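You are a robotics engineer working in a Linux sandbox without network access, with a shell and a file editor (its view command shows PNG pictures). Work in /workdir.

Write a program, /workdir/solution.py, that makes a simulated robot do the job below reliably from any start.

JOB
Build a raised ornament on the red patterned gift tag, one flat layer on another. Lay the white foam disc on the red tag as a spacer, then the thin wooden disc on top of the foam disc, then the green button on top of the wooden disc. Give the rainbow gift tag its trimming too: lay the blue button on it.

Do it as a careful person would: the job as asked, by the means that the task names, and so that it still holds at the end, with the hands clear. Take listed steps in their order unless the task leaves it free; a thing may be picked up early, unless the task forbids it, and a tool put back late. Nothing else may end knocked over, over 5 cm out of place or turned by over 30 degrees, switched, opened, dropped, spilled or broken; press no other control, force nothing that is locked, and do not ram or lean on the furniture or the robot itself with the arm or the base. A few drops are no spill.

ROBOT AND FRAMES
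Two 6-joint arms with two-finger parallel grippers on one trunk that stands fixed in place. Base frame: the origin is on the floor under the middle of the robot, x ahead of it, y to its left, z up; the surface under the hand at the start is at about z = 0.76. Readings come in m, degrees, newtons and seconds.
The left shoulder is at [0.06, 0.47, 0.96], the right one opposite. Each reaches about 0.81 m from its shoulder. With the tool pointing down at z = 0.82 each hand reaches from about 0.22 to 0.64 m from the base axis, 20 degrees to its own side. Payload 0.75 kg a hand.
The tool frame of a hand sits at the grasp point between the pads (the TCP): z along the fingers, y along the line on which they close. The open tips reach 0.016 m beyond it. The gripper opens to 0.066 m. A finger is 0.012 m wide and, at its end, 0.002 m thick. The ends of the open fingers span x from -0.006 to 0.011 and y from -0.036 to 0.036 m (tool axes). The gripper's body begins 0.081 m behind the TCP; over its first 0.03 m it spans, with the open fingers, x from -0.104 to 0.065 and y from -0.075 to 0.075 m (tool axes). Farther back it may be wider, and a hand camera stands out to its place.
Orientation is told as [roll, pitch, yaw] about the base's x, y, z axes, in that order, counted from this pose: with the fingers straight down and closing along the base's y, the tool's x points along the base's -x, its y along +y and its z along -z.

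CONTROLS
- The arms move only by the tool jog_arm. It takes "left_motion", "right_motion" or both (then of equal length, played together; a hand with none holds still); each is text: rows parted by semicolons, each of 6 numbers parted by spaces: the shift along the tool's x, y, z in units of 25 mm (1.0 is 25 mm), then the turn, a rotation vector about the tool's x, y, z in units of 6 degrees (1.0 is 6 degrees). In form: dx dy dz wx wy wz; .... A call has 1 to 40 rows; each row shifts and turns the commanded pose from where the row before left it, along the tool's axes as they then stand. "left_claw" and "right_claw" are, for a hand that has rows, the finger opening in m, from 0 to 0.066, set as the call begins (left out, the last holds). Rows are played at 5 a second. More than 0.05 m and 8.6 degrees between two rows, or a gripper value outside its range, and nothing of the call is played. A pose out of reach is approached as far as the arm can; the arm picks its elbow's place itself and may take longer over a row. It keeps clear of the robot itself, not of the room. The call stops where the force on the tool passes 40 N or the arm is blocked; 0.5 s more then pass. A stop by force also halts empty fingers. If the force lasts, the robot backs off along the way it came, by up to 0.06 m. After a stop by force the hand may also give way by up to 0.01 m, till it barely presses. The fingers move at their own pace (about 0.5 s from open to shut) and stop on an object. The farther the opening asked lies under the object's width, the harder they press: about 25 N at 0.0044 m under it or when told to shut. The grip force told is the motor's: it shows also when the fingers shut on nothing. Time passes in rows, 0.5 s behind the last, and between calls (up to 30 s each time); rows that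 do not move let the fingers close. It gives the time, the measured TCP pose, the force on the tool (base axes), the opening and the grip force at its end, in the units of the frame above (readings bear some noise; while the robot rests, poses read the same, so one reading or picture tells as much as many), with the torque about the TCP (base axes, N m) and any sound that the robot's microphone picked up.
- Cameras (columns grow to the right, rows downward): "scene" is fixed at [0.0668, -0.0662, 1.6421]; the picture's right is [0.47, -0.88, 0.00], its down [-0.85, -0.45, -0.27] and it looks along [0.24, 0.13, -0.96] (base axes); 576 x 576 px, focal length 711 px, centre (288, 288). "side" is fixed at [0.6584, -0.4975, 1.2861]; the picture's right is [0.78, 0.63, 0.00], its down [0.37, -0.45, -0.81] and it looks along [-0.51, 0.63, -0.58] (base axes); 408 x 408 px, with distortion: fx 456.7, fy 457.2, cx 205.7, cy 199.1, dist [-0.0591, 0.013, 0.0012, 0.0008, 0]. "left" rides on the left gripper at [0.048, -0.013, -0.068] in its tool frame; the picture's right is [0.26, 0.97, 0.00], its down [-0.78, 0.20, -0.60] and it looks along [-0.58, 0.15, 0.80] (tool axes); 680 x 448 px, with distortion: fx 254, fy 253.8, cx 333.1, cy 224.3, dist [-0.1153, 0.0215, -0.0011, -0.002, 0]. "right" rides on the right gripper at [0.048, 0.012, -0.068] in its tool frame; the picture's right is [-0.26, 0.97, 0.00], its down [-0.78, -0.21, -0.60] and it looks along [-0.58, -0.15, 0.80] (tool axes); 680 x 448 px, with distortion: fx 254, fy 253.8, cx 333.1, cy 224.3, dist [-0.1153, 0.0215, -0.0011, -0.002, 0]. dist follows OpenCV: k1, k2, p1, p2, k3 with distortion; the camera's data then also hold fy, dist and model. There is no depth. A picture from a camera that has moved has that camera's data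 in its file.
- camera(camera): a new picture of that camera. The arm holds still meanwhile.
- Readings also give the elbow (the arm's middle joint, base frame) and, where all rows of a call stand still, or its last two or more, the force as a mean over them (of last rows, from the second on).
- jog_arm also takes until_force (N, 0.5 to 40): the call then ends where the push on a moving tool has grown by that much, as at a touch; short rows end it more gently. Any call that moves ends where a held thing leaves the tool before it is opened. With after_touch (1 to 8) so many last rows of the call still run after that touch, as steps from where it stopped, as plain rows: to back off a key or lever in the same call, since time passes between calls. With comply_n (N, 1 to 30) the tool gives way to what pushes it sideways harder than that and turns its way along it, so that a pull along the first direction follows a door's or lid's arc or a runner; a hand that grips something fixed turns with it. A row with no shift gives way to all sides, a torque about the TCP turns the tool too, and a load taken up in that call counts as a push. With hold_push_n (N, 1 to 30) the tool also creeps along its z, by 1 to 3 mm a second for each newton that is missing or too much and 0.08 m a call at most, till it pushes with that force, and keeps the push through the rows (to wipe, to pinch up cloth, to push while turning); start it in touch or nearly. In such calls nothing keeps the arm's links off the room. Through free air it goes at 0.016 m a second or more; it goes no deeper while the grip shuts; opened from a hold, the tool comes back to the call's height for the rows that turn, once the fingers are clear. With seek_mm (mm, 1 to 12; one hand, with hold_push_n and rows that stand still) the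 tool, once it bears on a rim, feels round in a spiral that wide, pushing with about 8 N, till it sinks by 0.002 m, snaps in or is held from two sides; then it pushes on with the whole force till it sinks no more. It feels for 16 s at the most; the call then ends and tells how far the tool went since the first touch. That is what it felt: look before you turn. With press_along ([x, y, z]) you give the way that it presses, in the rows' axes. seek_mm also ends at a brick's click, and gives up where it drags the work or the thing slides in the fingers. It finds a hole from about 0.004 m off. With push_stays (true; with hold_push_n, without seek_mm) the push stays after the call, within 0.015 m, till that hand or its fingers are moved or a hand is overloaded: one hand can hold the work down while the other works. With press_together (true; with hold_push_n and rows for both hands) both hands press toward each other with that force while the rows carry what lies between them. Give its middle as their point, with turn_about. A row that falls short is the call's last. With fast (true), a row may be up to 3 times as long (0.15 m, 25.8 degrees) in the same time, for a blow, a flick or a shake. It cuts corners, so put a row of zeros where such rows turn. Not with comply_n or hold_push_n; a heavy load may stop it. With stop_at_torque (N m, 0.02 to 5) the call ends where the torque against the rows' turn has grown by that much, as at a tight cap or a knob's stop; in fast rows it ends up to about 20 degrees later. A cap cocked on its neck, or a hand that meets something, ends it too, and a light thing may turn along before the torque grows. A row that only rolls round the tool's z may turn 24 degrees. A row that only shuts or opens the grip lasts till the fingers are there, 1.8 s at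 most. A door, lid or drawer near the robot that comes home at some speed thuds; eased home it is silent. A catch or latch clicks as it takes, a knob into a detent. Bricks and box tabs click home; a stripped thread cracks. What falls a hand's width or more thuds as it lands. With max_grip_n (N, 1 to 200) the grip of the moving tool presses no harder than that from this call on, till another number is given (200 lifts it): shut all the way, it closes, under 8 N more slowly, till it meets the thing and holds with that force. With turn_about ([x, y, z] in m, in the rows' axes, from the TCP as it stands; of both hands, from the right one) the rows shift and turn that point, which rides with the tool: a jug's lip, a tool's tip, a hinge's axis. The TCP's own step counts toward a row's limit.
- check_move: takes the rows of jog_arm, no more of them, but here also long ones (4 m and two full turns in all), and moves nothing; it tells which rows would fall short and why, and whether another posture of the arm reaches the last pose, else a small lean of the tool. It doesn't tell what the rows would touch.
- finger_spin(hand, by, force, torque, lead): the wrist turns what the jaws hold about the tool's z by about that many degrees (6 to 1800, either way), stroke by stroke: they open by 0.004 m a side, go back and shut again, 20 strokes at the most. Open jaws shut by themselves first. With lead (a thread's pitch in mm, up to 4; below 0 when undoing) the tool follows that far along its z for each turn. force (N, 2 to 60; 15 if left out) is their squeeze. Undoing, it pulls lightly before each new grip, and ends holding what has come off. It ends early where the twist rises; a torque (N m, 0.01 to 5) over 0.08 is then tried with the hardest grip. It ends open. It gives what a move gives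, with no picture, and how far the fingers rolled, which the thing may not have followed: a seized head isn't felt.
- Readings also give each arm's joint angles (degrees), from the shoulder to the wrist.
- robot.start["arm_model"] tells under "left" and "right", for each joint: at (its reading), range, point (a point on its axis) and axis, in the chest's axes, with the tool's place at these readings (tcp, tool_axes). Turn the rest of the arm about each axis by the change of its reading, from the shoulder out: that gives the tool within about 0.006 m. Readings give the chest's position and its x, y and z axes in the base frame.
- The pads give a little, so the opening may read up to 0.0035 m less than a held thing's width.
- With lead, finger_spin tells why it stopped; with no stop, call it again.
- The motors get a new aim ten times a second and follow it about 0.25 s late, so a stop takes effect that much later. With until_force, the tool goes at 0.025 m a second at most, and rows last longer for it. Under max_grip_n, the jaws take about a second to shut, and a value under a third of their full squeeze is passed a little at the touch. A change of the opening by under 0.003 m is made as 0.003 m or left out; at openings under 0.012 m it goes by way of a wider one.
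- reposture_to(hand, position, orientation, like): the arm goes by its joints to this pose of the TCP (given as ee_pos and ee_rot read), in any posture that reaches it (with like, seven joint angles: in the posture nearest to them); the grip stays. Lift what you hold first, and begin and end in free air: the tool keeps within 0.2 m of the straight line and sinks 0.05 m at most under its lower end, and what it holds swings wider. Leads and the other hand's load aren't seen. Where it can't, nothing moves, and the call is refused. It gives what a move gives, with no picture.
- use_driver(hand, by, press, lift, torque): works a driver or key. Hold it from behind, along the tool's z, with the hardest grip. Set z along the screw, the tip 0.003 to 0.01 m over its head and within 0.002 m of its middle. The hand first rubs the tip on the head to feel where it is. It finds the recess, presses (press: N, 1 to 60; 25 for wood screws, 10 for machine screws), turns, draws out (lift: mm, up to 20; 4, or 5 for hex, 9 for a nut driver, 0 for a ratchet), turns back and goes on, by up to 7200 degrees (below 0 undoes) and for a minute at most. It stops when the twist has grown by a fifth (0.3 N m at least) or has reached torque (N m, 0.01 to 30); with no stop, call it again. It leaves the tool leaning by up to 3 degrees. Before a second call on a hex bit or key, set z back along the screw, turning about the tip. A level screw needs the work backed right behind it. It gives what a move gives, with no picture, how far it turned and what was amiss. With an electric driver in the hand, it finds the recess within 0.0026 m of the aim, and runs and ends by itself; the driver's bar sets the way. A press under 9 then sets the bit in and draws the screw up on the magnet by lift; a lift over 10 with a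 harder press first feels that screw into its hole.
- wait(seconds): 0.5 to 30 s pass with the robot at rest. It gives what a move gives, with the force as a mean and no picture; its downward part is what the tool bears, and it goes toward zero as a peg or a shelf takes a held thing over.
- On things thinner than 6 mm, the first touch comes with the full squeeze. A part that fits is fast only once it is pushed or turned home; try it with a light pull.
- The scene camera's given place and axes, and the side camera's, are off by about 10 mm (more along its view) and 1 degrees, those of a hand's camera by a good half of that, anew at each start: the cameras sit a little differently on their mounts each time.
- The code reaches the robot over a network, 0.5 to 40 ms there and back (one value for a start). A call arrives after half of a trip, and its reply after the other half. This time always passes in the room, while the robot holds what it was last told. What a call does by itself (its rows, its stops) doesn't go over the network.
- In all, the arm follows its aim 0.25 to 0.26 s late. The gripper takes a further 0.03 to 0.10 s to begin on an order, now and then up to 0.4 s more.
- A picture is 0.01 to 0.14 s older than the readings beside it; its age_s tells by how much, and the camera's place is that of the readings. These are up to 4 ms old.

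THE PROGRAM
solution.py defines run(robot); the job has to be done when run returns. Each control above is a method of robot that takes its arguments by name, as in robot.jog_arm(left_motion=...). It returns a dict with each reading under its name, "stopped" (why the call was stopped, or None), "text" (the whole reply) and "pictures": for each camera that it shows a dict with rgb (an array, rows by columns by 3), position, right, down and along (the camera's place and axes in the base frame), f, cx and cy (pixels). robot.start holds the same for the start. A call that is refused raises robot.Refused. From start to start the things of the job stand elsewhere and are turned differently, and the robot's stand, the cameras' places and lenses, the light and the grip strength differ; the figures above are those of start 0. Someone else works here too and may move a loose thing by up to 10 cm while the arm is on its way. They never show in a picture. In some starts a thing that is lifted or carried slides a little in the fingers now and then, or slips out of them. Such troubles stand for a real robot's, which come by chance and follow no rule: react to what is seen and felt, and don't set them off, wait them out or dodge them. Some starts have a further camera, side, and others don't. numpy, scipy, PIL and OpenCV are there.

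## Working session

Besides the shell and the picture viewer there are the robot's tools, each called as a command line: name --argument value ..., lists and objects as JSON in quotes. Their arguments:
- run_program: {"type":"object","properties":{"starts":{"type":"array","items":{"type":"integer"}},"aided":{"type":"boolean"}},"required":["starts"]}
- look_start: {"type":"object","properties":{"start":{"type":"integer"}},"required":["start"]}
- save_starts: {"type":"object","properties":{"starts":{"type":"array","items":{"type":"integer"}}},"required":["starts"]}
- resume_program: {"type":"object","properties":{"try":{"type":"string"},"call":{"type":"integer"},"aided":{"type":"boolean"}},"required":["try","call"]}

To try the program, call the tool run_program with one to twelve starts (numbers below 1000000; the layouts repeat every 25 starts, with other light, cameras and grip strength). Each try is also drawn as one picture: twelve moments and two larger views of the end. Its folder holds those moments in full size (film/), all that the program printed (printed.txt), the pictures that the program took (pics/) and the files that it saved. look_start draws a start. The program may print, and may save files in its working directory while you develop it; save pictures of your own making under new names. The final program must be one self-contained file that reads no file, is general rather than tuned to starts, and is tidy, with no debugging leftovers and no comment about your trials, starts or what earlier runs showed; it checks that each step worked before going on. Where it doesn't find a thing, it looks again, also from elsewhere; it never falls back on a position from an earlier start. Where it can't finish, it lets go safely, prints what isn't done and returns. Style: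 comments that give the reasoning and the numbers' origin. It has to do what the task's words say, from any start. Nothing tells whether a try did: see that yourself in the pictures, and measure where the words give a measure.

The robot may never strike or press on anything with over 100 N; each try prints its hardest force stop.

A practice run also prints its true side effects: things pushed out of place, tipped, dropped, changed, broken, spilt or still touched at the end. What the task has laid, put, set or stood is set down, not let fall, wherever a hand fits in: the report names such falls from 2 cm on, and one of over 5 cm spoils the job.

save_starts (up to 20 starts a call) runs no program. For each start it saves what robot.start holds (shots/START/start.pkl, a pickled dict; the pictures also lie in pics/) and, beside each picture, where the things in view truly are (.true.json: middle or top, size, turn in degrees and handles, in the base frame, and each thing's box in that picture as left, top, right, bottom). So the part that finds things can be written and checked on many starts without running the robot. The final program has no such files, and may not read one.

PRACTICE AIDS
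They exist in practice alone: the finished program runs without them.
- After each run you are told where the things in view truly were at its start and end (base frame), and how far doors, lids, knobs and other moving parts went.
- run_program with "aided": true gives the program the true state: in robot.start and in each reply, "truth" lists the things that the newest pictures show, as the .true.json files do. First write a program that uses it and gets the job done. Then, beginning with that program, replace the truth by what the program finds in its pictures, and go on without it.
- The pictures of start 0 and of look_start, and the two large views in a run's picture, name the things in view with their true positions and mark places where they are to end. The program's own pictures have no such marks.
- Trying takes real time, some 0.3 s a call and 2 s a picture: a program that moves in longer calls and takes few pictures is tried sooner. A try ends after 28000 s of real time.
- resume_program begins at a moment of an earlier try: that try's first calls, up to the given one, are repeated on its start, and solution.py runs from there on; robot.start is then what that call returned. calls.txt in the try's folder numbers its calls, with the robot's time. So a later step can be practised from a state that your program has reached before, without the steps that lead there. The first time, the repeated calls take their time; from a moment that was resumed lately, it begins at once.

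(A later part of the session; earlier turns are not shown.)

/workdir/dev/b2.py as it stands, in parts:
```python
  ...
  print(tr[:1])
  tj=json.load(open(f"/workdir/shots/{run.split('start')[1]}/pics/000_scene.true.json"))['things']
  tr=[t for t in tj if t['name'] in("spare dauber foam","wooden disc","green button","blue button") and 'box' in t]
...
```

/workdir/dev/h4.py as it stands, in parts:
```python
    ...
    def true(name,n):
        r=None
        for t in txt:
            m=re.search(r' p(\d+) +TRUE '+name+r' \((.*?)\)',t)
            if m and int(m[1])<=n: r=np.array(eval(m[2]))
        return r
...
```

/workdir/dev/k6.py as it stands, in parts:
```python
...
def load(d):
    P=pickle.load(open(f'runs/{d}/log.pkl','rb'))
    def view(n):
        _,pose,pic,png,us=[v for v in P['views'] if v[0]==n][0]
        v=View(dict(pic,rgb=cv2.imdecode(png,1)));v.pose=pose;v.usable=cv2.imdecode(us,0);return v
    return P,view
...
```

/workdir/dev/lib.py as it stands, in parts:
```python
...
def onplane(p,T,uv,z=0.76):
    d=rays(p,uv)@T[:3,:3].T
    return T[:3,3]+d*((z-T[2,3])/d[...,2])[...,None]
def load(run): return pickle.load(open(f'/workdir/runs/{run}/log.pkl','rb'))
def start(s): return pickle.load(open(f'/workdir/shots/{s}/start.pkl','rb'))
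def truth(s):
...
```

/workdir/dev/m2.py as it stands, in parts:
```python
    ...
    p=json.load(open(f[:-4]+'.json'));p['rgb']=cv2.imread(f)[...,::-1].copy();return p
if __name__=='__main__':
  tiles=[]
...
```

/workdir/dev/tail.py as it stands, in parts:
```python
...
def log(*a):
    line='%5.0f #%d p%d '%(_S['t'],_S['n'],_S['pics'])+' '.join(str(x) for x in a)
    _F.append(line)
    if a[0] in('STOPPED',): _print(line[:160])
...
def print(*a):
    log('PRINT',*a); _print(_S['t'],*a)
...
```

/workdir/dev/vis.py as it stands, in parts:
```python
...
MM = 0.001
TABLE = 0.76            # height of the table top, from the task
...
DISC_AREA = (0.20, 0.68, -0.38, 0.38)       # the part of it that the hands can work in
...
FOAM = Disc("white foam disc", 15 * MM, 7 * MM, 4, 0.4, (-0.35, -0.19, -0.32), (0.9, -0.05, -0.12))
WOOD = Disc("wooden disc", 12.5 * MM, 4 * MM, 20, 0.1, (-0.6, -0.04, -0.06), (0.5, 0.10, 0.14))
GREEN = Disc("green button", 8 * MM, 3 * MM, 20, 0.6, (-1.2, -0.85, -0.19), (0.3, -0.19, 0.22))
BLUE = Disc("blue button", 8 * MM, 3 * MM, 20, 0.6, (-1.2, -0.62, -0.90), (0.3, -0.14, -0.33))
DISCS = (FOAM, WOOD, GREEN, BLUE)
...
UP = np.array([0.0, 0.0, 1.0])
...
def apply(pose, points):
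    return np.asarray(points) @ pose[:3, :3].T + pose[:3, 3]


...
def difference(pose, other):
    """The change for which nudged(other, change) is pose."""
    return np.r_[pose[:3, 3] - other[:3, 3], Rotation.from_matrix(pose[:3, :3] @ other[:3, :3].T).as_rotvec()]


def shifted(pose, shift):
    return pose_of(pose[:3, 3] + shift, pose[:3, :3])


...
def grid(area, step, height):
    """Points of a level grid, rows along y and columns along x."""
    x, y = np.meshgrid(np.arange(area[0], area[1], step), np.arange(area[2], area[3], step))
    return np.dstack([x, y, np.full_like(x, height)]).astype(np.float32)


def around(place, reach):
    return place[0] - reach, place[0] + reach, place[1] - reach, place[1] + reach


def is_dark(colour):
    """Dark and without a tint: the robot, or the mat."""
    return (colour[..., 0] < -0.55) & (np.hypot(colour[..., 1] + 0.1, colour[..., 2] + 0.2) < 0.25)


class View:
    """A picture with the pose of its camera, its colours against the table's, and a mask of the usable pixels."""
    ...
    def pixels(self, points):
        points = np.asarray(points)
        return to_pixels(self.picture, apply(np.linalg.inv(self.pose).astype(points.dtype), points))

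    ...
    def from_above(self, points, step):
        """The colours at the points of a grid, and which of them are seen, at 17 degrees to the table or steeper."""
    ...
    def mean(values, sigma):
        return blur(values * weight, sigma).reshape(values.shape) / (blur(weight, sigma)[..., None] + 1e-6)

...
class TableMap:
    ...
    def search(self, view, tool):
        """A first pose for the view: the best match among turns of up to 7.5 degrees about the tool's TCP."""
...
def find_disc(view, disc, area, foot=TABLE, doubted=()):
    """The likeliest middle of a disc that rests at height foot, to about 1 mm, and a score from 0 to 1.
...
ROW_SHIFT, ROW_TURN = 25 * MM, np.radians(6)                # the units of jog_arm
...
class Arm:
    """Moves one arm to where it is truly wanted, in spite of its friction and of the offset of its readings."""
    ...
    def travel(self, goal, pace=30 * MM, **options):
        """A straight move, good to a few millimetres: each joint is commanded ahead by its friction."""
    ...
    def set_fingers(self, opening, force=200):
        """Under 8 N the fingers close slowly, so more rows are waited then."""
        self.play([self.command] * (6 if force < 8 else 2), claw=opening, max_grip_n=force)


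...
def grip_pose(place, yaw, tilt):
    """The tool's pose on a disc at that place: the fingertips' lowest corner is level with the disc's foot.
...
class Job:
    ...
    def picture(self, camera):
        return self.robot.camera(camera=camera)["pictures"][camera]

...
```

```bash
cd /workdir; grep "sight wood" runs/021_start8609/log.txt; sed -n 78,90p runs/021_start8609/calls.txt | cut -c1-200; cat > dev/m6.py <<'E'
import sys,pickle,re,glob
sys.path.insert(0,'dev')
from k6 import *
np.set_printoptions(precision=4)
P,view=load('021_start8609')
v=view(8);im=v.picture['rgb'].copy()
print(find_disc(v,WOOD,around([0.46,0.025],0.02)),find_disc(v,WOOD,DISC_AREA))
T=[]
for c in ([0.46,0.025,0.762],[0.208,-0.042,0.762]):
    p=v.pixels(np.array(c)).astype(int);T.append(cv2.resize(im[p[1]-36:p[1]+36,p[0]-36:p[0]+36],None,fx=4,fy=4,interpolation=cv2.INTER_NEAREST))
cv2.imwrite('dev/m6.png',np.hstack([im,np.vstack(T),cv2.resize(view(15).picture['rgb'],(874,576))[:,150:720]])[...,::-1])
rows=[]
for f in sorted(glob.glob('runs/0[12][0-9]_*/log.txt')):
    if f<'runs/013': continue
    L=open(f).read().split('\n');wood=None;z=None;w0=None;cur=None
    for l in L:
        if 'TRUE wood' in l: wood=np.array(eval(re.search(r'\(.*\)',l)[0]))
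        if ' plan ' in l: cur=l.split(' plan ')[1][:5]
        if ' lowered ' in l and cur=='green':
            z=float(re.findall(r'\[([^\]]*)\]',l)[0].split()[2])
        if ' off ' in l and cur=='green': w0=wood;zo=float(re.findall(r'\[([^\]]*)\]',l)[0].split()[2])
        if 'LAID green' in l and w0 is not None: rows.append((z,zo,np.hypot(*(wood-w0)[:2])*1000,f[5:-8]))
for r in sorted(rows): print('%.1f/%.1f:%.0f'%r[:3],end='  ')
E
python3 dev/m6.py; echo; grep -h " grip " runs/01[3-9]_*/log.txt runs/02*/log.txt | awk '{print $5}' | sort -n | uniq -c | tr '\n' ' ' | tr -s ' '
```

```text
   40 #20 p8 sight wooden disc [ 0.208 -0.041  0.76 ] 0.49
  120 #64 p14 sight wooden disc [ 0.208 -0.042  0.76 ] 0.48
78 157.1 s jog_arm
79 159.0 s jog_arm
80 161.0 s jog_arm
81 162.9 s jog_arm
82 164.8 s jog_arm
83 166.8 s jog_arm
84 168.7 s jog_arm
85 170.7 s jog_arm
(array([0.46 , 0.025, 0.76 ]), 0.42204684019088745) (array([ 0.208, -0.041,  0.76 ]), 0.49112340807914734)
-1.2/0.2:0  -0.9/-0.8:9  -0.5/-0.5:0  -0.5/-0.3:0  -0.4/-0.6:0  -0.4/-0.3:0  -0.3/-0.2:0  -0.3/-0.1:0  -0.3/-0.0:0  -0.0/-0.4:0  -0.0/-0.1:0  -0.0/-0.1:0  -0.0/-0.1:0  0.0/0.3:1  0.1/-0.4:0  0.2/-0.1:0  0.2/-0.0:0  0.2/0.4:0  0.4/0.3:0  0.4/0.3:0  0.5/-0.1:0  0.5/0.8:0  0.6/0.4:0  0.6/0.5:0  0.6/0.5:0  0.6/0.5:0  0.7/-0.3:0  0.7/0.6:0  0.7/0.7:0  0.7/0.7:0  0.7/0.9:0  0.8/-0.1:0  0.8/0.8:0  0.8/0.9:0  0.8/1.1:0  0.9/0.6:0  0.9/0.7:0  0.9/0.9:0  0.9/1.0:0  1.0/0.5:0  1.0/0.7:0  1.1/0.6:1  1.1/1.0:0  1.1/1.2:0  1.1/1.3:0  1.2/1.1:0  1.2/1.1:0  1.2/1.2:0  1.2/1.3:0  1.3/0.7:0  1.4/1.2:0  1.7/1.8:0  2.8/2.2:0  
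 7 0.0 1 0.0009 6 0.0143 22 0.0144 28 0.0145 38 0.0146 15 0.0147 11 0.0148 1 0.0149 2 0.0192 1 0.02 1 0.0202 1 0.0203 1 0.0205 2 0.0206 1 0.021 3 0.0211 3 0.0213 2 0.0214 1 0.0215 1 0.0217 2 0.0218 1 0.0219 1 0.022 3 0.0221 1 0.0223 2 0.0227 3 0.023 2 0.0231 4 0.0232 1 0.0233 3 0.0234 6 0.0235 8 0.0236 12 0.0237 35 0.0238 4 0.0239 4 0.024 3 0.0241 2 0.0242 1 0.0243 2 0.0244 1 0.0248 
```

View /workdir/dev/m6.png

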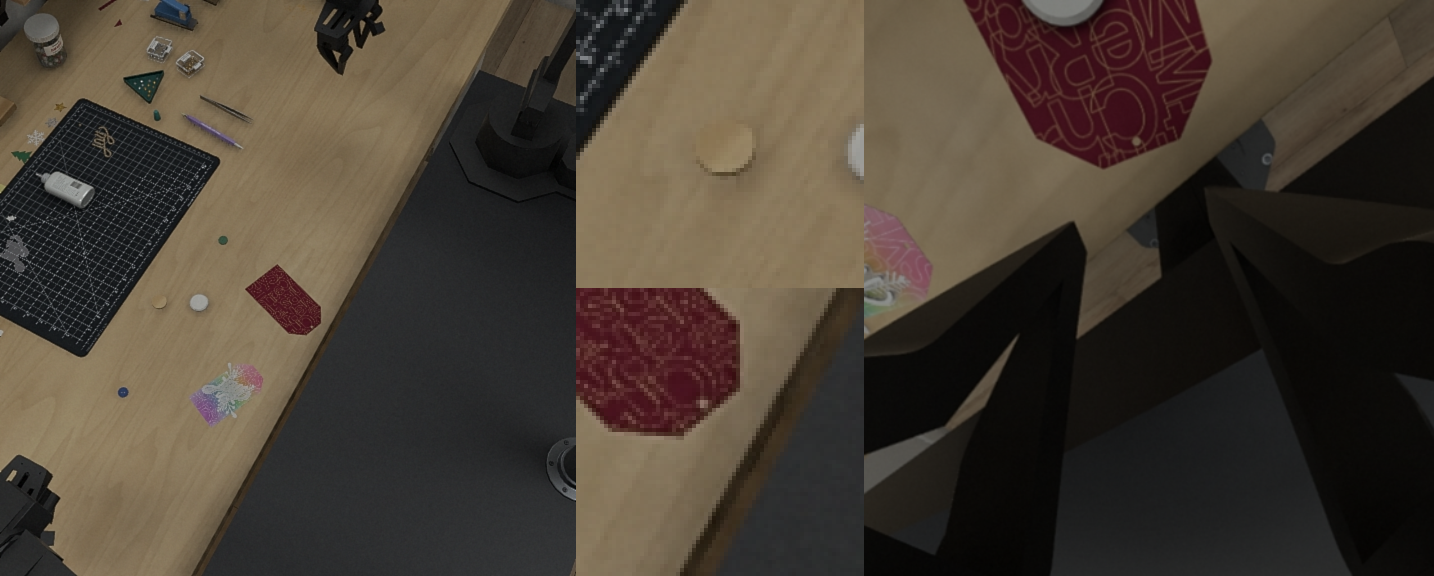

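```bash
cd /workdir; cat dev/vis.py > solution.py; cat >> solution.py <<'E'

np.set_printoptions(precision=3,suppress=True,linewidth=200)
def log(*a): pass
def show(x): return x
def run(robot):
    arm=Arm(robot,'right')
    out=open('probe.txt','w')
    def row(a,b):
        r=difference(b,a).reshape(2,3)@a[:3,:3]/[[ROW_SHIFT],[ROW_TURN]]
        return " ".join(f"{v:.5f}" for v in r.ravel())
    def chk(x,y,yaw,tilt=0):
        g=grip_pose(np.array([x,y,TABLE]),np.radians(yaw),np.radians(tilt));h=shifted(g,0.08*UP)
        return robot.check_move(right_motion=row(arm.reading,h)+';'+row(h,g))
    r=chk(0.208,-0.04,155);print({k:v for k,v in r.items() if k!='pictures'})
    r=chk(0.35,-0.04,55);print({k:v for k,v in r.items() if k!='pictures'})
    for x,y in ((0.21,-0.04),(0.21,0.05),(0.21,-0.15),(0.25,-0.04),(0.25,0.06),(0.25,0.15),(0.30,0.0)):
        for yaw in range(-30,166,15):
            out.write(f"{x} {y} {yaw} {chk(x,y,yaw)['text']!r}\n")
    out.close()
    j=robot.jog_arm
    class R:
        def jog_arm(s,**k):
            r=j(**k);print(r['text'][:420].replace('\n',' | '),[x for x in r if not x.startswith(('left','right'))]);return r
    arm.robot=R()
    g=grip_pose(np.array([0.208,-0.04,TABLE]),np.radians(155),0)
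    try:
        arm.travel(shifted(g,0.084*UP));arm.travel(shifted(g,0.01*UP))
    except Trouble as t: print(t)
E
ls shots | wc -l
```

```text
40
```

resume_program --try "021_start8609" --call 64

```text
start 8609: the program ran to its end; ended at 131 s after 102 calls; force stops 0; side effects: none; picture: runs/022_start8609/film.png
truly, at the start (base frame, m): spare dauber foam middle [0.404, -0.002, 0.763], turned -83.0 degrees; red gift tag middle [0.28, -0.07, 0.76], turned 69.0 degrees; wooden disc middle [0.462, 0.026, 0.762], turned -99.0 degrees; green button middle [0.429, -0.122, 0.761], turned -144.0 degrees; blue button middle [0.429, 0.182, 0.761], turned 20.0 degrees; rainbow gift tag middle [0.286, 0.106, 0.761], turned 154.0 degrees; green blank tag middle [0.555, 0.412, 0.76], turned -96.0 degrees; blue blank tag middle [0.56, 0.488, 0.76], turned -85.0 degrees; cream blank tag middle [0.7, 0.292, 0.76], turned -94.0 degrees; white blank tag middle [0.705, 0.218, 0.76], turned -87.0 degrees; brown blank tag middle [0.708, 0.368, 0.76], turned -88.0 degrees; pink ink pad lid middle [0.685, 0.46, 0.774], turned -86.0 degrees; pink ink pad middle [0.685, 0.46, 0.767], turned -86.0 degrees; clear mounting tape middle [0.726, 0.149, 0.765], turned -90.0 degrees; gem picker pen middle [0.561, -0.31, 0.765], turned 83.0 degrees; blue ink pad lid middle [0.69, 0.545, 0.774], turned -95.0 degrees
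truly, at the end (base frame, m): spare dauber foam middle [0.279, -0.069, 0.764], turned -94.0 degrees; red gift tag middle [0.28, -0.071, 0.76], turned 69.0 degrees; wooden disc middle [0.462, 0.026, 0.762], turned -99.0 degrees; green button middle [0.429, -0.122, 0.761], turned -144.0 degrees; blue button middle [0.429, 0.182, 0.761], turned 20.0 degrees; rainbow gift tag middle [0.286, 0.106, 0.761], turned 154.0 degrees; green blank tag middle [0.555, 0.412, 0.76], turned -96.0 degrees; blue blank tag middle [0.56, 0.488, 0.76], turned -85.0 degrees; heat tool switch middle [0.557, 0.7, 0.833], slid to -0.0 (shut 0.0, open 0.01); embossing heat tool middle [0.559, 0.687, 0.787], turned -82.0 degrees; pink ink pad lid middle [0.685, 0.46, 0.774], turned -86.0 degrees; pink ink pad middle [0.685, 0.46, 0.767], turned -86.0 degrees; blue ink pad lid middle [0.69, 0.545, 0.774], turned -95.0 degrees; blue ink pad middle [0.69, 0.545, 0.767], turned -95.0 degrees; brown blank tag middle [0.708, 0.368, 0.76], turned -88.0 degrees; cream blank tag middle [0.7, 0.292, 0.76], turned -94.0 degrees
truly, parts that move: heat tool switch slides from 0 (shut) to 10 (open) mm: -0 at the start, -0 to -0 on the way, -0 at the end; tweezer leg turns from 0 (shut) to 5 (open) degrees: -0 at the start, -0 to -0 on the way, -0 at the end; gold gem box lid turns from 0 (shut) to 150 (open) degrees: -0 at the start, -0 to -0 on the way, -0 at the end; silver gem box lid turns from 0 (shut) to 150 (open) degrees: -0 at the start, -0 to -0 on the way, -0 at the end; embossing folder lid turns from 0 (shut) to 115 (open) degrees: -0 at the start, -0 to -0 on the way, -0 at the end
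{'stopped': None, 'text': "right hand would fall short: row 2 (row 2: the arm would meet the robot's body; short by 0.044 m and 0.0 degrees; no clear posture reaches the last pose from here; it does with the tool turned by [-10.0, 28.0, 0.0] degrees about the base axes)", 'right hand would fall short': "row 2 (row 2: the arm would meet the robot's body; short by 0.044 m and 0.0 degrees; no clear posture reaches the last pose from here; it does with the tool turned by [-10.0, 28.0, 0.0] degrees about the base axes)"}
{'stopped': None, 'text': 'every row is in reach', 'every row is in reach': ''}
t: 130.0 | left_ee_pos: [0.3519, 0.4179, 0.9554] | left_ee_rot: [-4.2, -2.1, -0.9] | left_wrist_force: [0.0, 0.3, 0.0] | left_wrist_torque: [-0.08, 0.12, 0.01] | left_finger_gap: 0.066 | left_grip_force: 0.1 | left_joint angles: [7.5, -9.6, 0.0, 121.3, 4.4, 65.8, 4.7] | left_elbow: [0.069, 0.4691, 1.2661] | right_ee_pos: [0.2062, -0.0413, 0.853] | right_ee_rot: [1.2, 0.8, 154.9] | right_wrist_force: [-0.4, 1.8, -1.1] | right_wrist_torque: [ ['stopped', 'text', 't', 'chest position', 'chest axes', 'pictures']
t: 131.0 | left_ee_pos: [0.352, 0.4178, 0.9554] | left_ee_rot: [-4.2, -2.1, -0.9] | left_wrist_force: [-0.2, 1.7, 0.4] | left_wrist_torque: [-0.03, 0.11, 0.0] | left_finger_gap: 0.066 | left_grip_force: 0.1 | left_joint angles: [7.5, -9.6, 0.0, 121.3, 4.4, 65.8, 4.7] | left_elbow: [0.069, 0.4691, 1.2661] | right_ee_pos: [0.2072, -0.0419, 0.8253] | right_ee_rot: [1.9, 1.1, 155.0] | right_wrist_force: [1.6, 2.8, 5.4] | right_wrist_torque: [-0 ['stopped', 'text', 't', 'chest position', 'chest axes', 'pictures']
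the right arm is far off its pose
```

```bash
cd /workdir; python3 - <<'E'
import re,collections
D=collections.OrderedDict()
for l in open('runs/022_start8609/probe.txt'):
    x,y,yaw,t=l.split(' ',3)
    m=re.findall(r'short by ([0-9.]+) m',t)
    D.setdefault((x,y),[]).append(yaw+':'+('.' if not m else ('B' if 'body' in t else 'R')+'%d'%(float(m[-1])*1000)))
for k,v in D.items(): print(k,' '.join(v))
E
cat runs/022_start8609/printed.txt | tail -3 | cut -c 400-; python3 - <<'E'
import pickle
L=pickle.load(open('/workdir/runs/021_start8609/log.pkl','rb'))['log']
for i in (64,65,67,72): print(i+1,[ (k,v) for k,v in L[i][2].items() if not k.startswith(('left_','right_','chest'))])
E
```

```text
('0.21', '-0.04') -30:B33 -15:B13 0:. 15:B11 30:B33 45:B52 60:B62 75:B68 90:B67 105:B69 120:B65 135:B54 150:B43 165:B27
('0.21', '0.05') -30:B31 -15:B10 0:. 15:B9 30:B31 45:B51 60:B62 75:B67 90:B67 105:B69 120:B64 135:B53 150:B42 165:B27
('0.21', '-0.15') -30:B33 -15:B13 0:. 15:B11 30:B33 45:B52 60:B62 75:B68 90:B68 105:B70 120:B65 135:B55 150:B44 165:B28
('0.25', '-0.04') -30:. -15:. 0:. 15:. 30:. 45:. 60:. 75:. 90:. 105:. 120:. 135:. 150:. 165:.
('0.25', '0.06') -30:. -15:. 0:. 15:. 30:. 45:. 60:. 75:. 90:. 105:. 120:. 135:. 150:. 165:.
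('0.25', '0.15') -30:R61 -15:R61 0:R64 15:R64 30:R67 45:R67 60:R68 75:R67 90:R66 105:R66 120:R66 135:R62 150:R61 165:R62
('0.3', '0.0') -30:. -15:. 0:. 15:. 30:. 45:. 60:. 75:. 90:. 105:. 120:. 135:. 150:. 165:.
ce: [-0.4, 1.8, -1.1] | right_wrist_torque: [ ['stopped', 'text', 't', 'chest position', 'chest axes', 'pictures']
ce: [1.6, 2.8, 5.4] | right_wrist_torque: [-0 ['stopped', 'text', 't', 'chest position', 'chest axes', 'pictures']

65 [('stopped', None), ('t', 130.1), ("right joints allow a turn about the tool's z of", [250.0, -90.0])]
66 [('stopped', None), ('t', 131.2), ('right hand out of reach, approached as far as the arm can', "row 3 (row 3: the arm would meet the robot's body; short by 0.01 m and 0.0 degrees)"), ("right joints allow a turn about the tool's z of", [20.0, -70.0])]
68 [('stopped', None), ('t', 133.0), ('right hand out of reach, approached as far as the arm can', "row 4 (row 4: the arm would meet the robot's body; short by 0.01 m and 1.0 degrees)"), ("right joints allow a turn about the tool's z of", [0.0, -50.0])]
73 [('stopped', None), ('t', 141.1), ("right joints allow a turn about the tool's z of", [260.0, -90.0])]
```

```bash
cd /workdir; python3 - <<'E'
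import pickle,glob,collections
keys=collections.Counter()
for f in sorted(glob.glob('runs/0[12][0-9]_*/log.pkl')):
    if f<'runs/012': continue
    L=pickle.load(open(f,'rb'))['log']
    for i,(k,kw,r) in enumerate(L):
        for a,b in r.items():
            if not a.startswith(('left_','right_','chest')):
                keys[a]+=1
                if 'reach' in a and '8609' not in f and '016_' not in f: print(f,i+1,b)
print(keys)
E
cat dev/vis.py > solution.py; cat >> solution.py <<'E'

import re
def log(*a): pass
def show(x): return x
def run(robot):
    arm=Arm(robot,'right')
    arm.set_fingers(0.04)
    def row(a,b):
        r=difference(b,a).reshape(2,3)@a[:3,:3]/[[ROW_SHIFT],[ROW_TURN]]
        return " ".join(f"{v:.5f}" for v in r.ravel())
    out=open('probe.txt','w')
    for tilt in (0,16):
      for yaw in (-20,0,20,45,70,90,120,150):
        lo,hi=0.17,0.29
        for _ in range(6):
            x=(lo+hi)/2
            g=grip_pose(np.array([x,-0.05,TABLE]),np.radians(yaw),np.radians(tilt));h=shifted(g,0.1*UP)
            t=robot.check_move(right_motion=row(arm.command,h)+';'+row(h,g))['text']
            if 'short' in t: lo=x
            else: hi=x
        out.write(f"{tilt} {yaw} {hi:.4f}\n")
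    out.close()
E
```

```text
Counter({'stopped': 12261, 't': 9696, "right joints allow a turn about the tool's z of": 5910, "left joints allow a turn about the tool's z of": 3786, 'taken': 2565, 'stops so far': 177, 'left hand out of reach, approached as far as the arm can': 108, 'right hand out of reach, approached as far as the arm can': 5, 'stopped in row 4 (right hand)': 3, 'stopped in row 5 (right hand)': 2, 'heard': 2, 'stopped in row 4 (left hand)': 1, 'stopped in row 7 (right hand)': 1, 'stopped in row 15 (left hand)': 1, 'stopped in row 19 (right hand)': 1, 'stopped in row 14 (left hand)': 1, 'stopped in row 23 (left hand)': 1, 'stopped in row 1 (left hand)': 1, 'stopped in row 3 (right hand)': 1, 'stopped in row 15 (right hand)': 1, 'stopped in row 8 (right hand)': 1, 'stopped in row 1 (right hand)': 1})
```

resume_program --try "021_start8609" --call 2

```text
start 8609: the program ran to its end; ended at 10 s after 97 calls; force stops 0; side effects: none; picture: runs/023_start8609/film.png
truly, at the start (base frame, m): spare dauber foam middle [0.404, -0.002, 0.763], turned -83.0 degrees; red gift tag middle [0.28, -0.07, 0.76], turned 69.0 degrees; wooden disc middle [0.462, 0.026, 0.762], turned -99.0 degrees; green button middle [0.429, -0.122, 0.761], turned -144.0 degrees; blue button middle [0.429, 0.182, 0.761], turned 20.0 degrees; rainbow gift tag middle [0.286, 0.106, 0.761], turned 154.0 degrees; green blank tag middle [0.555, 0.412, 0.76], turned -96.0 degrees; blue blank tag middle [0.56, 0.488, 0.76], turned -85.0 degrees; cream blank tag middle [0.7, 0.292, 0.76], turned -94.0 degrees; white blank tag middle [0.705, 0.218, 0.76], turned -87.0 degrees; brown blank tag middle [0.708, 0.368, 0.76], turned -88.0 degrees; pink ink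 pad lid middle [0.685, 0.46, 0.774], turned -86.0 degrees; pink ink pad middle [0.685, 0.46, 0.767], turned -86.0 degrees; clear mounting tape middle [0.726, 0.149, 0.765], turned -90.0 degrees; gem picker pen middle [0.561, -0.31, 0.765], turned 83.0 degrees; blue ink pad lid middle [0.69, 0.545, 0.774], turned -95.0 degrees
truly, at the end (base frame, m): spare dauber foam middle [0.404, -0.002, 0.763], turned -83.0 degrees; red gift tag middle [0.28, -0.07, 0.76], turned 69.0 degrees; wooden disc middle [0.462, 0.026, 0.762], turned -99.0 degrees; green button middle [0.429, -0.122, 0.761], turned -144.0 degrees; blue button middle [0.429, 0.182, 0.761], turned 20.0 degrees; rainbow gift tag middle [0.286, 0.106, 0.761], turned 154.0 degrees; green blank tag middle [0.555, 0.412, 0.76], turned -96.0 degrees; blue blank tag middle [0.56, 0.488, 0.76], turned -85.0 degrees; steel tweezers middle [0.562, -0.368, 0.764], turned 177.0 degrees; tweezer leg middle [0.571, -0.363, 0.764], turned to -0.0 degrees (shut 0.0, open 5.0); gem picker pen middle [0.561, -0.31, 0.765], turned 83.0 degrees; heat tool switch middle [0.557, 0.7, 0.833], slid to -0.0 (shut 0.0, open 0.01); gold gem box lid middle [0.673, -0.425, 0.776], turned to -0.0 degrees (shut 0.0, open 150.0); embossing heat tool middle [0.559, 0.687, 0.787], turned -82.0 degrees; gold gem box middle [0.675, -0.425, 0.768], turned -104.0 degrees; pink ink pad lid middle [0.685, 0.46, 0.774], turned -86.0 degrees
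truly, parts that move: heat tool switch slides from 0 (shut) to 10 (open) mm: -0 at the start, -0 to -0 on the way, -0 at the end; tweezer leg turns from 0 (shut) to 5 (open) degrees: -0 at the start, -0 to -0 on the way, -0 at the end; gold gem box lid turns from 0 (shut) to 150 (open) degrees: -0 at the start, -0 to -0 on the way, -0 at the end
```

resume_program --try "021_start13013" --call 2

```text
start 13013: the program ran to its end; ended at 11 s after 97 calls; force stops 0; side effects: none; picture: runs/024_start13013/film.png
truly, at the start (base frame, m): spare dauber foam middle [0.511, -0.174, 0.763], turned -177.0 degrees; red gift tag middle [0.418, -0.031, 0.76], turned -57.0 degrees; wooden disc middle [0.455, 0.077, 0.762], turned -84.0 degrees; green button middle [0.551, -0.209, 0.761], turned 179.0 degrees; blue button middle [0.424, 0.067, 0.761], turned 91.0 degrees; rainbow gift tag middle [0.485, 0.171, 0.761], turned 60.0 degrees
truly, at the end (base frame, m): spare dauber foam middle [0.511, -0.174, 0.763], turned -177.0 degrees; red gift tag middle [0.418, -0.031, 0.76], turned -57.0 degrees; wooden disc middle [0.455, 0.077, 0.762], turned -84.0 degrees; green button middle [0.551, -0.209, 0.761], turned 179.0 degrees; blue button middle [0.424, 0.067, 0.761], turned 91.0 degrees; rainbow gift tag middle [0.485, 0.171, 0.761], turned 60.0 degrees; green blank tag middle [0.655, 0.412, 0.76], turned -96.0 degrees; blue blank tag middle [0.66, 0.488, 0.76], turned -85.0 degrees; steel tweezers middle [0.662, -0.368, 0.764], turned 177.0 degrees; tweezer leg middle [0.671, -0.363, 0.764], turned to -0.0 degrees (shut 0.0, open 5.0); gem picker pen middle [0.661, -0.31, 0.765], turned 83.0 degrees; embossing heat tool middle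 [0.659, 0.687, 0.787], turned -82.0 degrees; gold gem box lid middle [0.773, -0.425, 0.776], turned to -0.0 degrees (shut 0.0, open 150.0)
truly, parts that move: tweezer leg turns from 0 (shut) to 5 (open) degrees: -0 at the start, -0 to -0 on the way, -0 at the end; gold gem box lid turns from 0 (shut) to 150 (open) degrees: -0 at the start, -0 to -0 on the way, -0 at the end
```

```bash
cd /workdir; cat > dev/m7.py <<'E'
import sys;sys.path.insert(0,'dev')
from vis import *
A=[l.split() for l in open('runs/023_start8609/probe.txt')];B=[l.split() for l in open('runs/024_start13013/probe.txt')]
C=[(x,y,z) for x,y,z in [(a,b*s,c) for a,b,c in ((0.025,0.058,-0.05),(-0.025,0.05,-0.05),(0.01,0.023,0.016)) for s in (-1,1)]]
for a,b in zip(A,B):
    g=grip_pose(np.array([float(a[2]),-0.05,TABLE]),np.radians(float(a[1])),np.radians(float(a[0])))
    print(a,b[2],round(apply(g,C)[:,0].min(),3))
E
python3 dev/m7.py
```

```text
['0', '-20', '0.2131'] 0.2112 0.174
['0', '0', '0.1981'] 0.1981 0.178
['0', '20', '0.2131'] 0.2112 0.174
['0', '45', '0.2244'] 0.2244 0.169
['0', '70', '0.2262'] 0.2262 0.165
['0', '90', '0.2206'] 0.2206 0.163
['0', '120', '0.2281'] 0.2281 0.17
['0', '150', '0.2244'] 0.2244 0.174
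['16', '-20', '0.2375'] 0.2375 0.184
['16', '0', '0.2469'] 0.2450 0.211
['16', '20', '0.2450'] 0.2450 0.191
['16', '45', '0.2356'] 0.2356 0.169
['16', '70', '0.2319'] 0.2319 0.165
['16', '90', '0.2225'] 0.2206 0.164
['16', '120', '0.2169'] 0.2169 0.168
['16', '150', '0.2094'] 0.2094 0.174
```

save_starts --starts '[20000,20101,20202,20303,20404,20505,20606,20707,20808,20909,21010,21111,21212,21313,21414,21515,21616,21717,21818,21919]'

```text
shots/20000: start.pkl, pics/000_scene.true.json, pics/000_right.true.json, pics/000_left.true.json, pics/000_side.true.json
shots/20101: start.pkl, pics/000_scene.true.json, pics/000_right.true.json, pics/000_left.true.json, pics/000_side.true.json
shots/20202: start.pkl, pics/000_scene.true.json, pics/000_right.true.json, pics/000_left.true.json, pics/000_side.true.json
shots/20303: start.pkl, pics/000_scene.true.json, pics/000_right.true.json, pics/000_left.true.json, pics/000_side.true.json
shots/20404: start.pkl, pics/000_scene.true.json, pics/000_right.true.json, pics/000_left.true.json, pics/000_side.true.json
shots/20505: start.pkl, pics/000_scene.true.json, pics/000_right.true.json, pics/000_left.true.json, pics/000_side.true.json
shots/20606: start.pkl, pics/000_scene.true.json, pics/000_right.true.json, pics/000_left.true.json, pics/000_side.true.json
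shots/20707: start.pkl, pics/000_scene.true.json, pics/000_right.true.json, pics/000_left.true.json, pics/000_side.true.json
shots/20808: start.pkl, pics/000_scene.true.json, pics/000_right.true.json, pics/000_left.true.json, pics/000_side.true.json
shots/20909: start.pkl, pics/000_scene.true.json, pics/000_right.true.json, pics/000_left.true.json, pics/000_side.true.json
shots/21010: start.pkl, pics/000_scene.true.json, pics/000_right.true.json, pics/000_left.true.json, pics/000_side.true.json
shots/21111: start.pkl, pics/000_scene.true.json, pics/000_right.true.json, pics/000_left.true.json, pics/000_side.true.json
shots/21212: start.pkl, pics/000_scene.true.json, pics/000_right.true.json, pics/000_left.true.json, pics/000_side.true.json
shots/21313: start.pkl, pics/000_scene.true.json, pics/000_right.true.json, pics/000_left.true.json, pics/000_side.true.json
shots/21414: start.pkl, pics/000_scene.true.json, pics/000_right.true.json, pics/000_left.true.json, pics/000_side.true.json
shots/21515: start.pkl, pics/000_scene.true.json, pics/000_right.true.json, pics/000_left.true.json, pics/000_side.true.json
shots/21616: start.pkl, pics/000_scene.true.json, pics/000_right.true.json, pics/000_left.true.json, pics/000_side.true.json
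shots/21717: start.pkl, pics/000_scene.true.json, pics/000_right.true.json, pics/000_left.true.json, pics/000_side.true.json
shots/21818: start.pkl, pics/000_scene.true.json, pics/000_right.true.json, pics/000_left.true.json, pics/000_side.true.json
shots/21919: start.pkl, pics/000_scene.true.json, pics/000_right.true.json, pics/000_left.true.json, pics/000_side.true.json
```

save_starts --starts '[22020,22121,22222,22323,22424,22525,22626,22727,22828,22929,23030,23131,23232,23333,23434,23535,23636,23737,23838,23939]'

```text
shots/22020: start.pkl, pics/000_scene.true.json, pics/000_right.true.json, pics/000_left.true.json, pics/000_side.true.json
shots/22121: start.pkl, pics/000_scene.true.json, pics/000_right.true.json, pics/000_left.true.json, pics/000_side.true.json
shots/22222: start.pkl, pics/000_scene.true.json, pics/000_right.true.json, pics/000_left.true.json, pics/000_side.true.json
shots/22323: start.pkl, pics/000_scene.true.json, pics/000_right.true.json, pics/000_left.true.json, pics/000_side.true.json
shots/22424: start.pkl, pics/000_scene.true.json, pics/000_right.true.json, pics/000_left.true.json, pics/000_side.true.json
shots/22525: start.pkl, pics/000_scene.true.json, pics/000_right.true.json, pics/000_left.true.json, pics/000_side.true.json
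shots/22626: start.pkl, pics/000_scene.true.json, pics/000_right.true.json, pics/000_left.true.json, pics/000_side.true.json
shots/22727: start.pkl, pics/000_scene.true.json, pics/000_right.true.json, pics/000_left.true.json, pics/000_side.true.json
shots/22828: start.pkl, pics/000_scene.true.json, pics/000_right.true.json, pics/000_left.true.json, pics/000_side.true.json
shots/22929: start.pkl, pics/000_scene.true.json, pics/000_right.true.json, pics/000_left.true.json, pics/000_side.true.json
shots/23030: start.pkl, pics/000_scene.true.json, pics/000_right.true.json, pics/000_left.true.json, pics/000_side.true.json
shots/23131: start.pkl, pics/000_scene.true.json, pics/000_right.true.json, pics/000_left.true.json, pics/000_side.true.json
shots/23232: start.pkl, pics/000_scene.true.json, pics/000_right.true.json, pics/000_left.true.json, pics/000_side.true.json
shots/23333: start.pkl, pics/000_scene.true.json, pics/000_right.true.json, pics/000_left.true.json, pics/000_side.true.json
shots/23434: start.pkl, pics/000_scene.true.json, pics/000_right.true.json, pics/000_left.true.json, pics/000_side.true.json
shots/23535: start.pkl, pics/000_scene.true.json, pics/000_right.true.json, pics/000_left.true.json, pics/000_side.true.json
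shots/23636: start.pkl, pics/000_scene.true.json, pics/000_right.true.json, pics/000_left.true.json, pics/000_side.true.json
shots/23737: start.pkl, pics/000_scene.true.json, pics/000_right.true.json, pics/000_left.true.json, pics/000_side.true.json
shots/23838: start.pkl, pics/000_scene.true.json, pics/000_right.true.json, pics/000_left.true.json, pics/000_side.true.json
shots/23939: start.pkl, pics/000_scene.true.json, pics/000_right.true.json, pics/000_left.true.json, pics/000_side.true.json
```

save_starts --starts '[24040,24141,24242,24343,24444,24545,24646,24747,24848,24949,25050,25151,25252,25353,25454,25555,25656,25757,25858,25959]'

```text
shots/24040: start.pkl, pics/000_scene.true.json, pics/000_right.true.json, pics/000_left.true.json, pics/000_side.true.json
shots/24141: start.pkl, pics/000_scene.true.json, pics/000_right.true.json, pics/000_left.true.json, pics/000_side.true.json
shots/24242: start.pkl, pics/000_scene.true.json, pics/000_right.true.json, pics/000_left.true.json, pics/000_side.true.json
shots/24343: start.pkl, pics/000_scene.true.json, pics/000_right.true.json, pics/000_left.true.json, pics/000_side.true.json
shots/24444: start.pkl, pics/000_scene.true.json, pics/000_right.true.json, pics/000_left.true.json, pics/000_side.true.json
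shots/24545: start.pkl, pics/000_scene.true.json, pics/000_right.true.json, pics/000_left.true.json, pics/000_side.true.json
shots/24646: start.pkl, pics/000_scene.true.json, pics/000_right.true.json, pics/000_left.true.json, pics/000_side.true.json
shots/24747: start.pkl, pics/000_scene.true.json, pics/000_right.true.json, pics/000_left.true.json, pics/000_side.true.json
shots/24848: start.pkl, pics/000_scene.true.json, pics/000_right.true.json, pics/000_left.true.json, pics/000_side.true.json
shots/24949: start.pkl, pics/000_scene.true.json, pics/000_right.true.json, pics/000_left.true.json, pics/000_side.true.json
shots/25050: start.pkl, pics/000_scene.true.json, pics/000_right.true.json, pics/000_left.true.json, pics/000_side.true.json
shots/25151: start.pkl, pics/000_scene.true.json, pics/000_right.true.json, pics/000_left.true.json, pics/000_side.true.json
shots/25252: start.pkl, pics/000_scene.true.json, pics/000_right.true.json, pics/000_left.true.json, pics/000_side.true.json
shots/25353: start.pkl, pics/000_scene.true.json, pics/000_right.true.json, pics/000_left.true.json, pics/000_side.true.json
shots/25454: start.pkl, pics/000_scene.true.json, pics/000_right.true.json, pics/000_left.true.json, pics/000_side.true.json
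shots/25555: start.pkl, pics/000_scene.true.json, pics/000_right.true.json, pics/000_left.true.json, pics/000_side.true.json
shots/25656: start.pkl, pics/000_scene.true.json, pics/000_right.true.json, pics/000_left.true.json, pics/000_side.true.json
shots/25757: start.pkl, pics/000_scene.true.json, pics/000_right.true.json, pics/000_left.true.json, pics/000_side.true.json
shots/25858: start.pkl, pics/000_scene.true.json, pics/000_right.true.json, pics/000_left.true.json, pics/000_side.true.json
shots/25959: start.pkl, pics/000_scene.true.json, pics/000_right.true.json, pics/000_left.true.json, pics/000_side.true.json
```

```bash
cd /workdir; nproc; head -c 600 shots/20000/pics/000_scene.true.json; echo; cat > dev/w1.py <<'E'
import sys,json,glob,pickle,numpy as np,cv2
sys.path.insert(0,'dev')
import lib
from vis import *
import vis
from multiprocessing import Pool
N={"spare dauber foam":FOAM,"wooden disc":WOOD,"green button":GREEN,"blue button":BLUE}
def shot(d):
    p=pickle.load(open(d+'/start.pkl','rb'))['pictures']['scene'];v=View(p)
    t=json.load(open(d+'/pics/000_scene.true.json'));t=t if isinstance(t,list) else t['things']
    T={}
    for x in t:
        if x['name'] in N:
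            b=[x[k] for k in x if 'box' in k][0];disc=N[x['name']]
            T[disc]=lib.onplane(p,v.pose,np.array([b[0]+b[2]-1,b[1]+b[3]-1])/2,TABLE+disc.height/2)
    return v,T
def ev(a):
    d,disc,fn=a;cv2.setNumThreads(1)
    v,T=shot(d);tr=T.get(disc)
    f=fn(v,disc,DISC_AREA,doubted=[tr]*30 if tr is not None else [])
    if tr is None: return d,None,f[1],f[0],None
    ring=v.from_above(grid(around(tr,disc.radius+0.004),MM,TABLE),MM)[0]
    t=fn(v,disc,around(tr,0.005))
    return d,(t[1] if is_dark(ring).mean()<0.03 else None),f[1],f[0],tr
def report(disc,fn,show=6):
    with Pool(4) as p: R=p.map(ev,[(d,disc,fn) for d in sorted(glob.glob('shots/*'))])
    t=sorted((r[1],r[0][6:],r[2]) for r in R if r[1] is not None);f=sorted(((r[2],r[0][6:],r[3]) for r in R),key=lambda x:-x[0])
    print(disc.name,len(t),'true pct',np.percentile([x[0] for x in t],[0,5,25,50]).round(2),'false pct',np.percentile([x[0] for x in f],[100,95,75,50]).round(2),'beaten',sum(x[0]<x[2] for x in t))
    print('  low',[(round(a,2),b) for a,b,_ in t[:show]]);print('  high',[(round(a,2),b,tuple(c[:2].round(2).tolist())) for a,b,c in f[:show]])
    return R
if __name__=='__main__':
    for d in DISCS: report(d,find_disc)
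E
time python3 dev/w1.py
```

```text
2
{"time_s": 0.0, "things": [{"name": "spare dauber foam", "centre": [0.439, 0.065, 0.763], "size": [0.03, 0.03, 0.007], "yaw": 106.0, "tilt": 0, "foot_top_z": [0.76, 0.767], "box": [270, 178, 293, 200]}, {"name": "red gift tag", "centre": [0.298, -0.08, 0.76], "size": [0.072, 0.128, 0.0], "yaw": -168.0, "tilt": 0, "foot_top_z": [0.76, 0.76], "box": [325, 283, 433, 344]}, {"name": "wooden disc", "centre": [0.374, 0.045, 0.762], "size": [0.025, 0.025, 0.004], "yaw": 102.0, "tilt": 0, "foot_top_z": [0.76, 0.764], "box": [278, 229, 298, 248]}, {"name": "green button", "centre": [0.443, -0.172, 0.76multiprocessing.pool.RemoteTraceback: 
"""
Traceback (most recent call last):
  File "/workdir/dev/w1.py", line 19, in ev
    v,T=shot(d);tr=T.get(disc)
        ~~~~^^^
  File "/workdir/dev/w1.py", line 14, in shot
    b=[x[k] for k in x if 'box' in k][0];disc=N[x['name']]
      ~~~~~~~~~~~~~~~~~~~~~~~~~~~~~~~^^^
IndexError: list index out of range
"""

The above exception was the direct cause of the following exception:

Traceback (most recent call last):
  File "/workdir/dev/w1.py", line 32, in <module>
    for d in DISCS: report(d,find_disc)
                    ~~~~~~^^^^^^^^^^^^^
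  File "/workdir/dev/w1.py", line 26, in report
    with Pool(4) as p: R=p.map(ev,[(d,disc,fn) for d in sorted(glob.glob('shots/*'))])
                         ~~~~~^^^^^^^^^^^^^^^^^^^^^^^^^^^^^^^^^^^^^^^^^^^^^^^^^^^^^^^^
IndexError: list index out of range

real	0m22.034s
user	0m33.490s
sys	0m8.455s
```

```bash
cd /workdir; ls; ls dev src; wc -l src/*.py; cat dev/build.sh dev/final.sh
```

```text
__pycache__
dev
pics
runs
shots
solution.py
src
src_v1
src_v2
src_v3
start0
dev:
a1.py
a2.py
a3.py
a4.py
a5.py
al_004_start0.pkl
al_004_start2.pkl
al_004_start4.pkl
b1.py
b2.py
b3.py
build.sh
c1.py
c2.py
d1.py
d2.py
e1.py
f1.py
faults.py
final.sh
final_v1.py
g.npy
g1.py
g2.py
h0.png
h1.py
h2.py
h3.py
h4.py
h5.py
h6.py
h7.py
h8.py
k1.py
k2.py
k3.py
k4.py
k5.py
k6.py
k7.py
k8.py
k9.py
kin.py
lib.py
list.py
m0.png
m1.py
m12.png
m2.png
m2.py
m24.png
m3.png
m3.py
m4.png
m5.py
m6.png
m6.py
m7.py
mont.py
pairs_004_start0.pkl
t_ctl.py
t_ctl2.py
t_ctl3.py
tail.py
vis.py
vw.py
w1.py

src:
p0_head.py
p1_view.py
p2_find.py
p3_arm.py
p4_job.py
  102 src/p0_head.py
  269 src/p1_view.py
  140 src/p2_find.py
  206 src/p3_arm.py
  518 src/p4_job.py
 1235 total
cd /workdir; cat src/p0_head.py src/p1_view.py src/p2_find.py src/p3_arm.py src/p4_job.py > dev/vis.py; cat dev/vis.py dev/tail.py > solution.py; python3 -m py_compile solution.py
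cd /workdir
cat src/p0_head.py src/p1_view.py src/p2_find.py src/p3_arm.py src/p4_job.py | grep -vE '^\s*log\(' > solution.py
python3 -m py_compile solution.py
awk 'length>120 {print "long: "FNR": "length}' solution.py
python3 - <<'P'
import ast,re,collections
s=open('solution.py').read();t=ast.parse(s)
defs=set()
for n in ast.walk(t):
    if isinstance(n,(ast.FunctionDef,ast.ClassDef)): defs.add(n.name)
    if isinstance(n,ast.Name) and isinstance(n.ctx,ast.Store): defs.add(n.id)
    if isinstance(n,ast.Attribute) and isinstance(n.ctx,ast.Store): defs.add(n.attr)
    if isinstance(n,ast.arg): defs.add(n.arg)
    if isinstance(n,ast.alias): defs.add(n.asname or n.name)
uses=collections.Counter()
for n in ast.walk(t):
    if isinstance(n,ast.Name) and isinstance(n.ctx,ast.Load): uses[n.id]+=1
    if isinstance(n,ast.Attribute) and isinstance(n.ctx,ast.Load): uses[n.attr]+=1
print('unused',sorted(d for d in defs if not uses[d]))
import builtins
print('undefined',sorted({n.id for n in ast.walk(t) if isinstance(n,ast.Name) and isinstance(n.ctx,ast.Load)}-defs-set(dir(builtins))-{'trouble'}))
for f in ast.walk(t):
    if isinstance(f,ast.FunctionDef):
        st={n.id for n in ast.walk(f) if isinstance(n,ast.Name) and isinstance(n.ctx,ast.Store)}|{a.arg for a in f.args.args}
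        ld={n.id for n in ast.walk(f) if isinstance(n,ast.Name) and isinstance(n.ctx,ast.Load)}
        if st-ld-{'_'}: print('local unused',f.name,st-ld-{'_'})
print(len(s.splitlines()),'lines', re.findall(r'truth|open\(|log\(|show\(',s))
P
```

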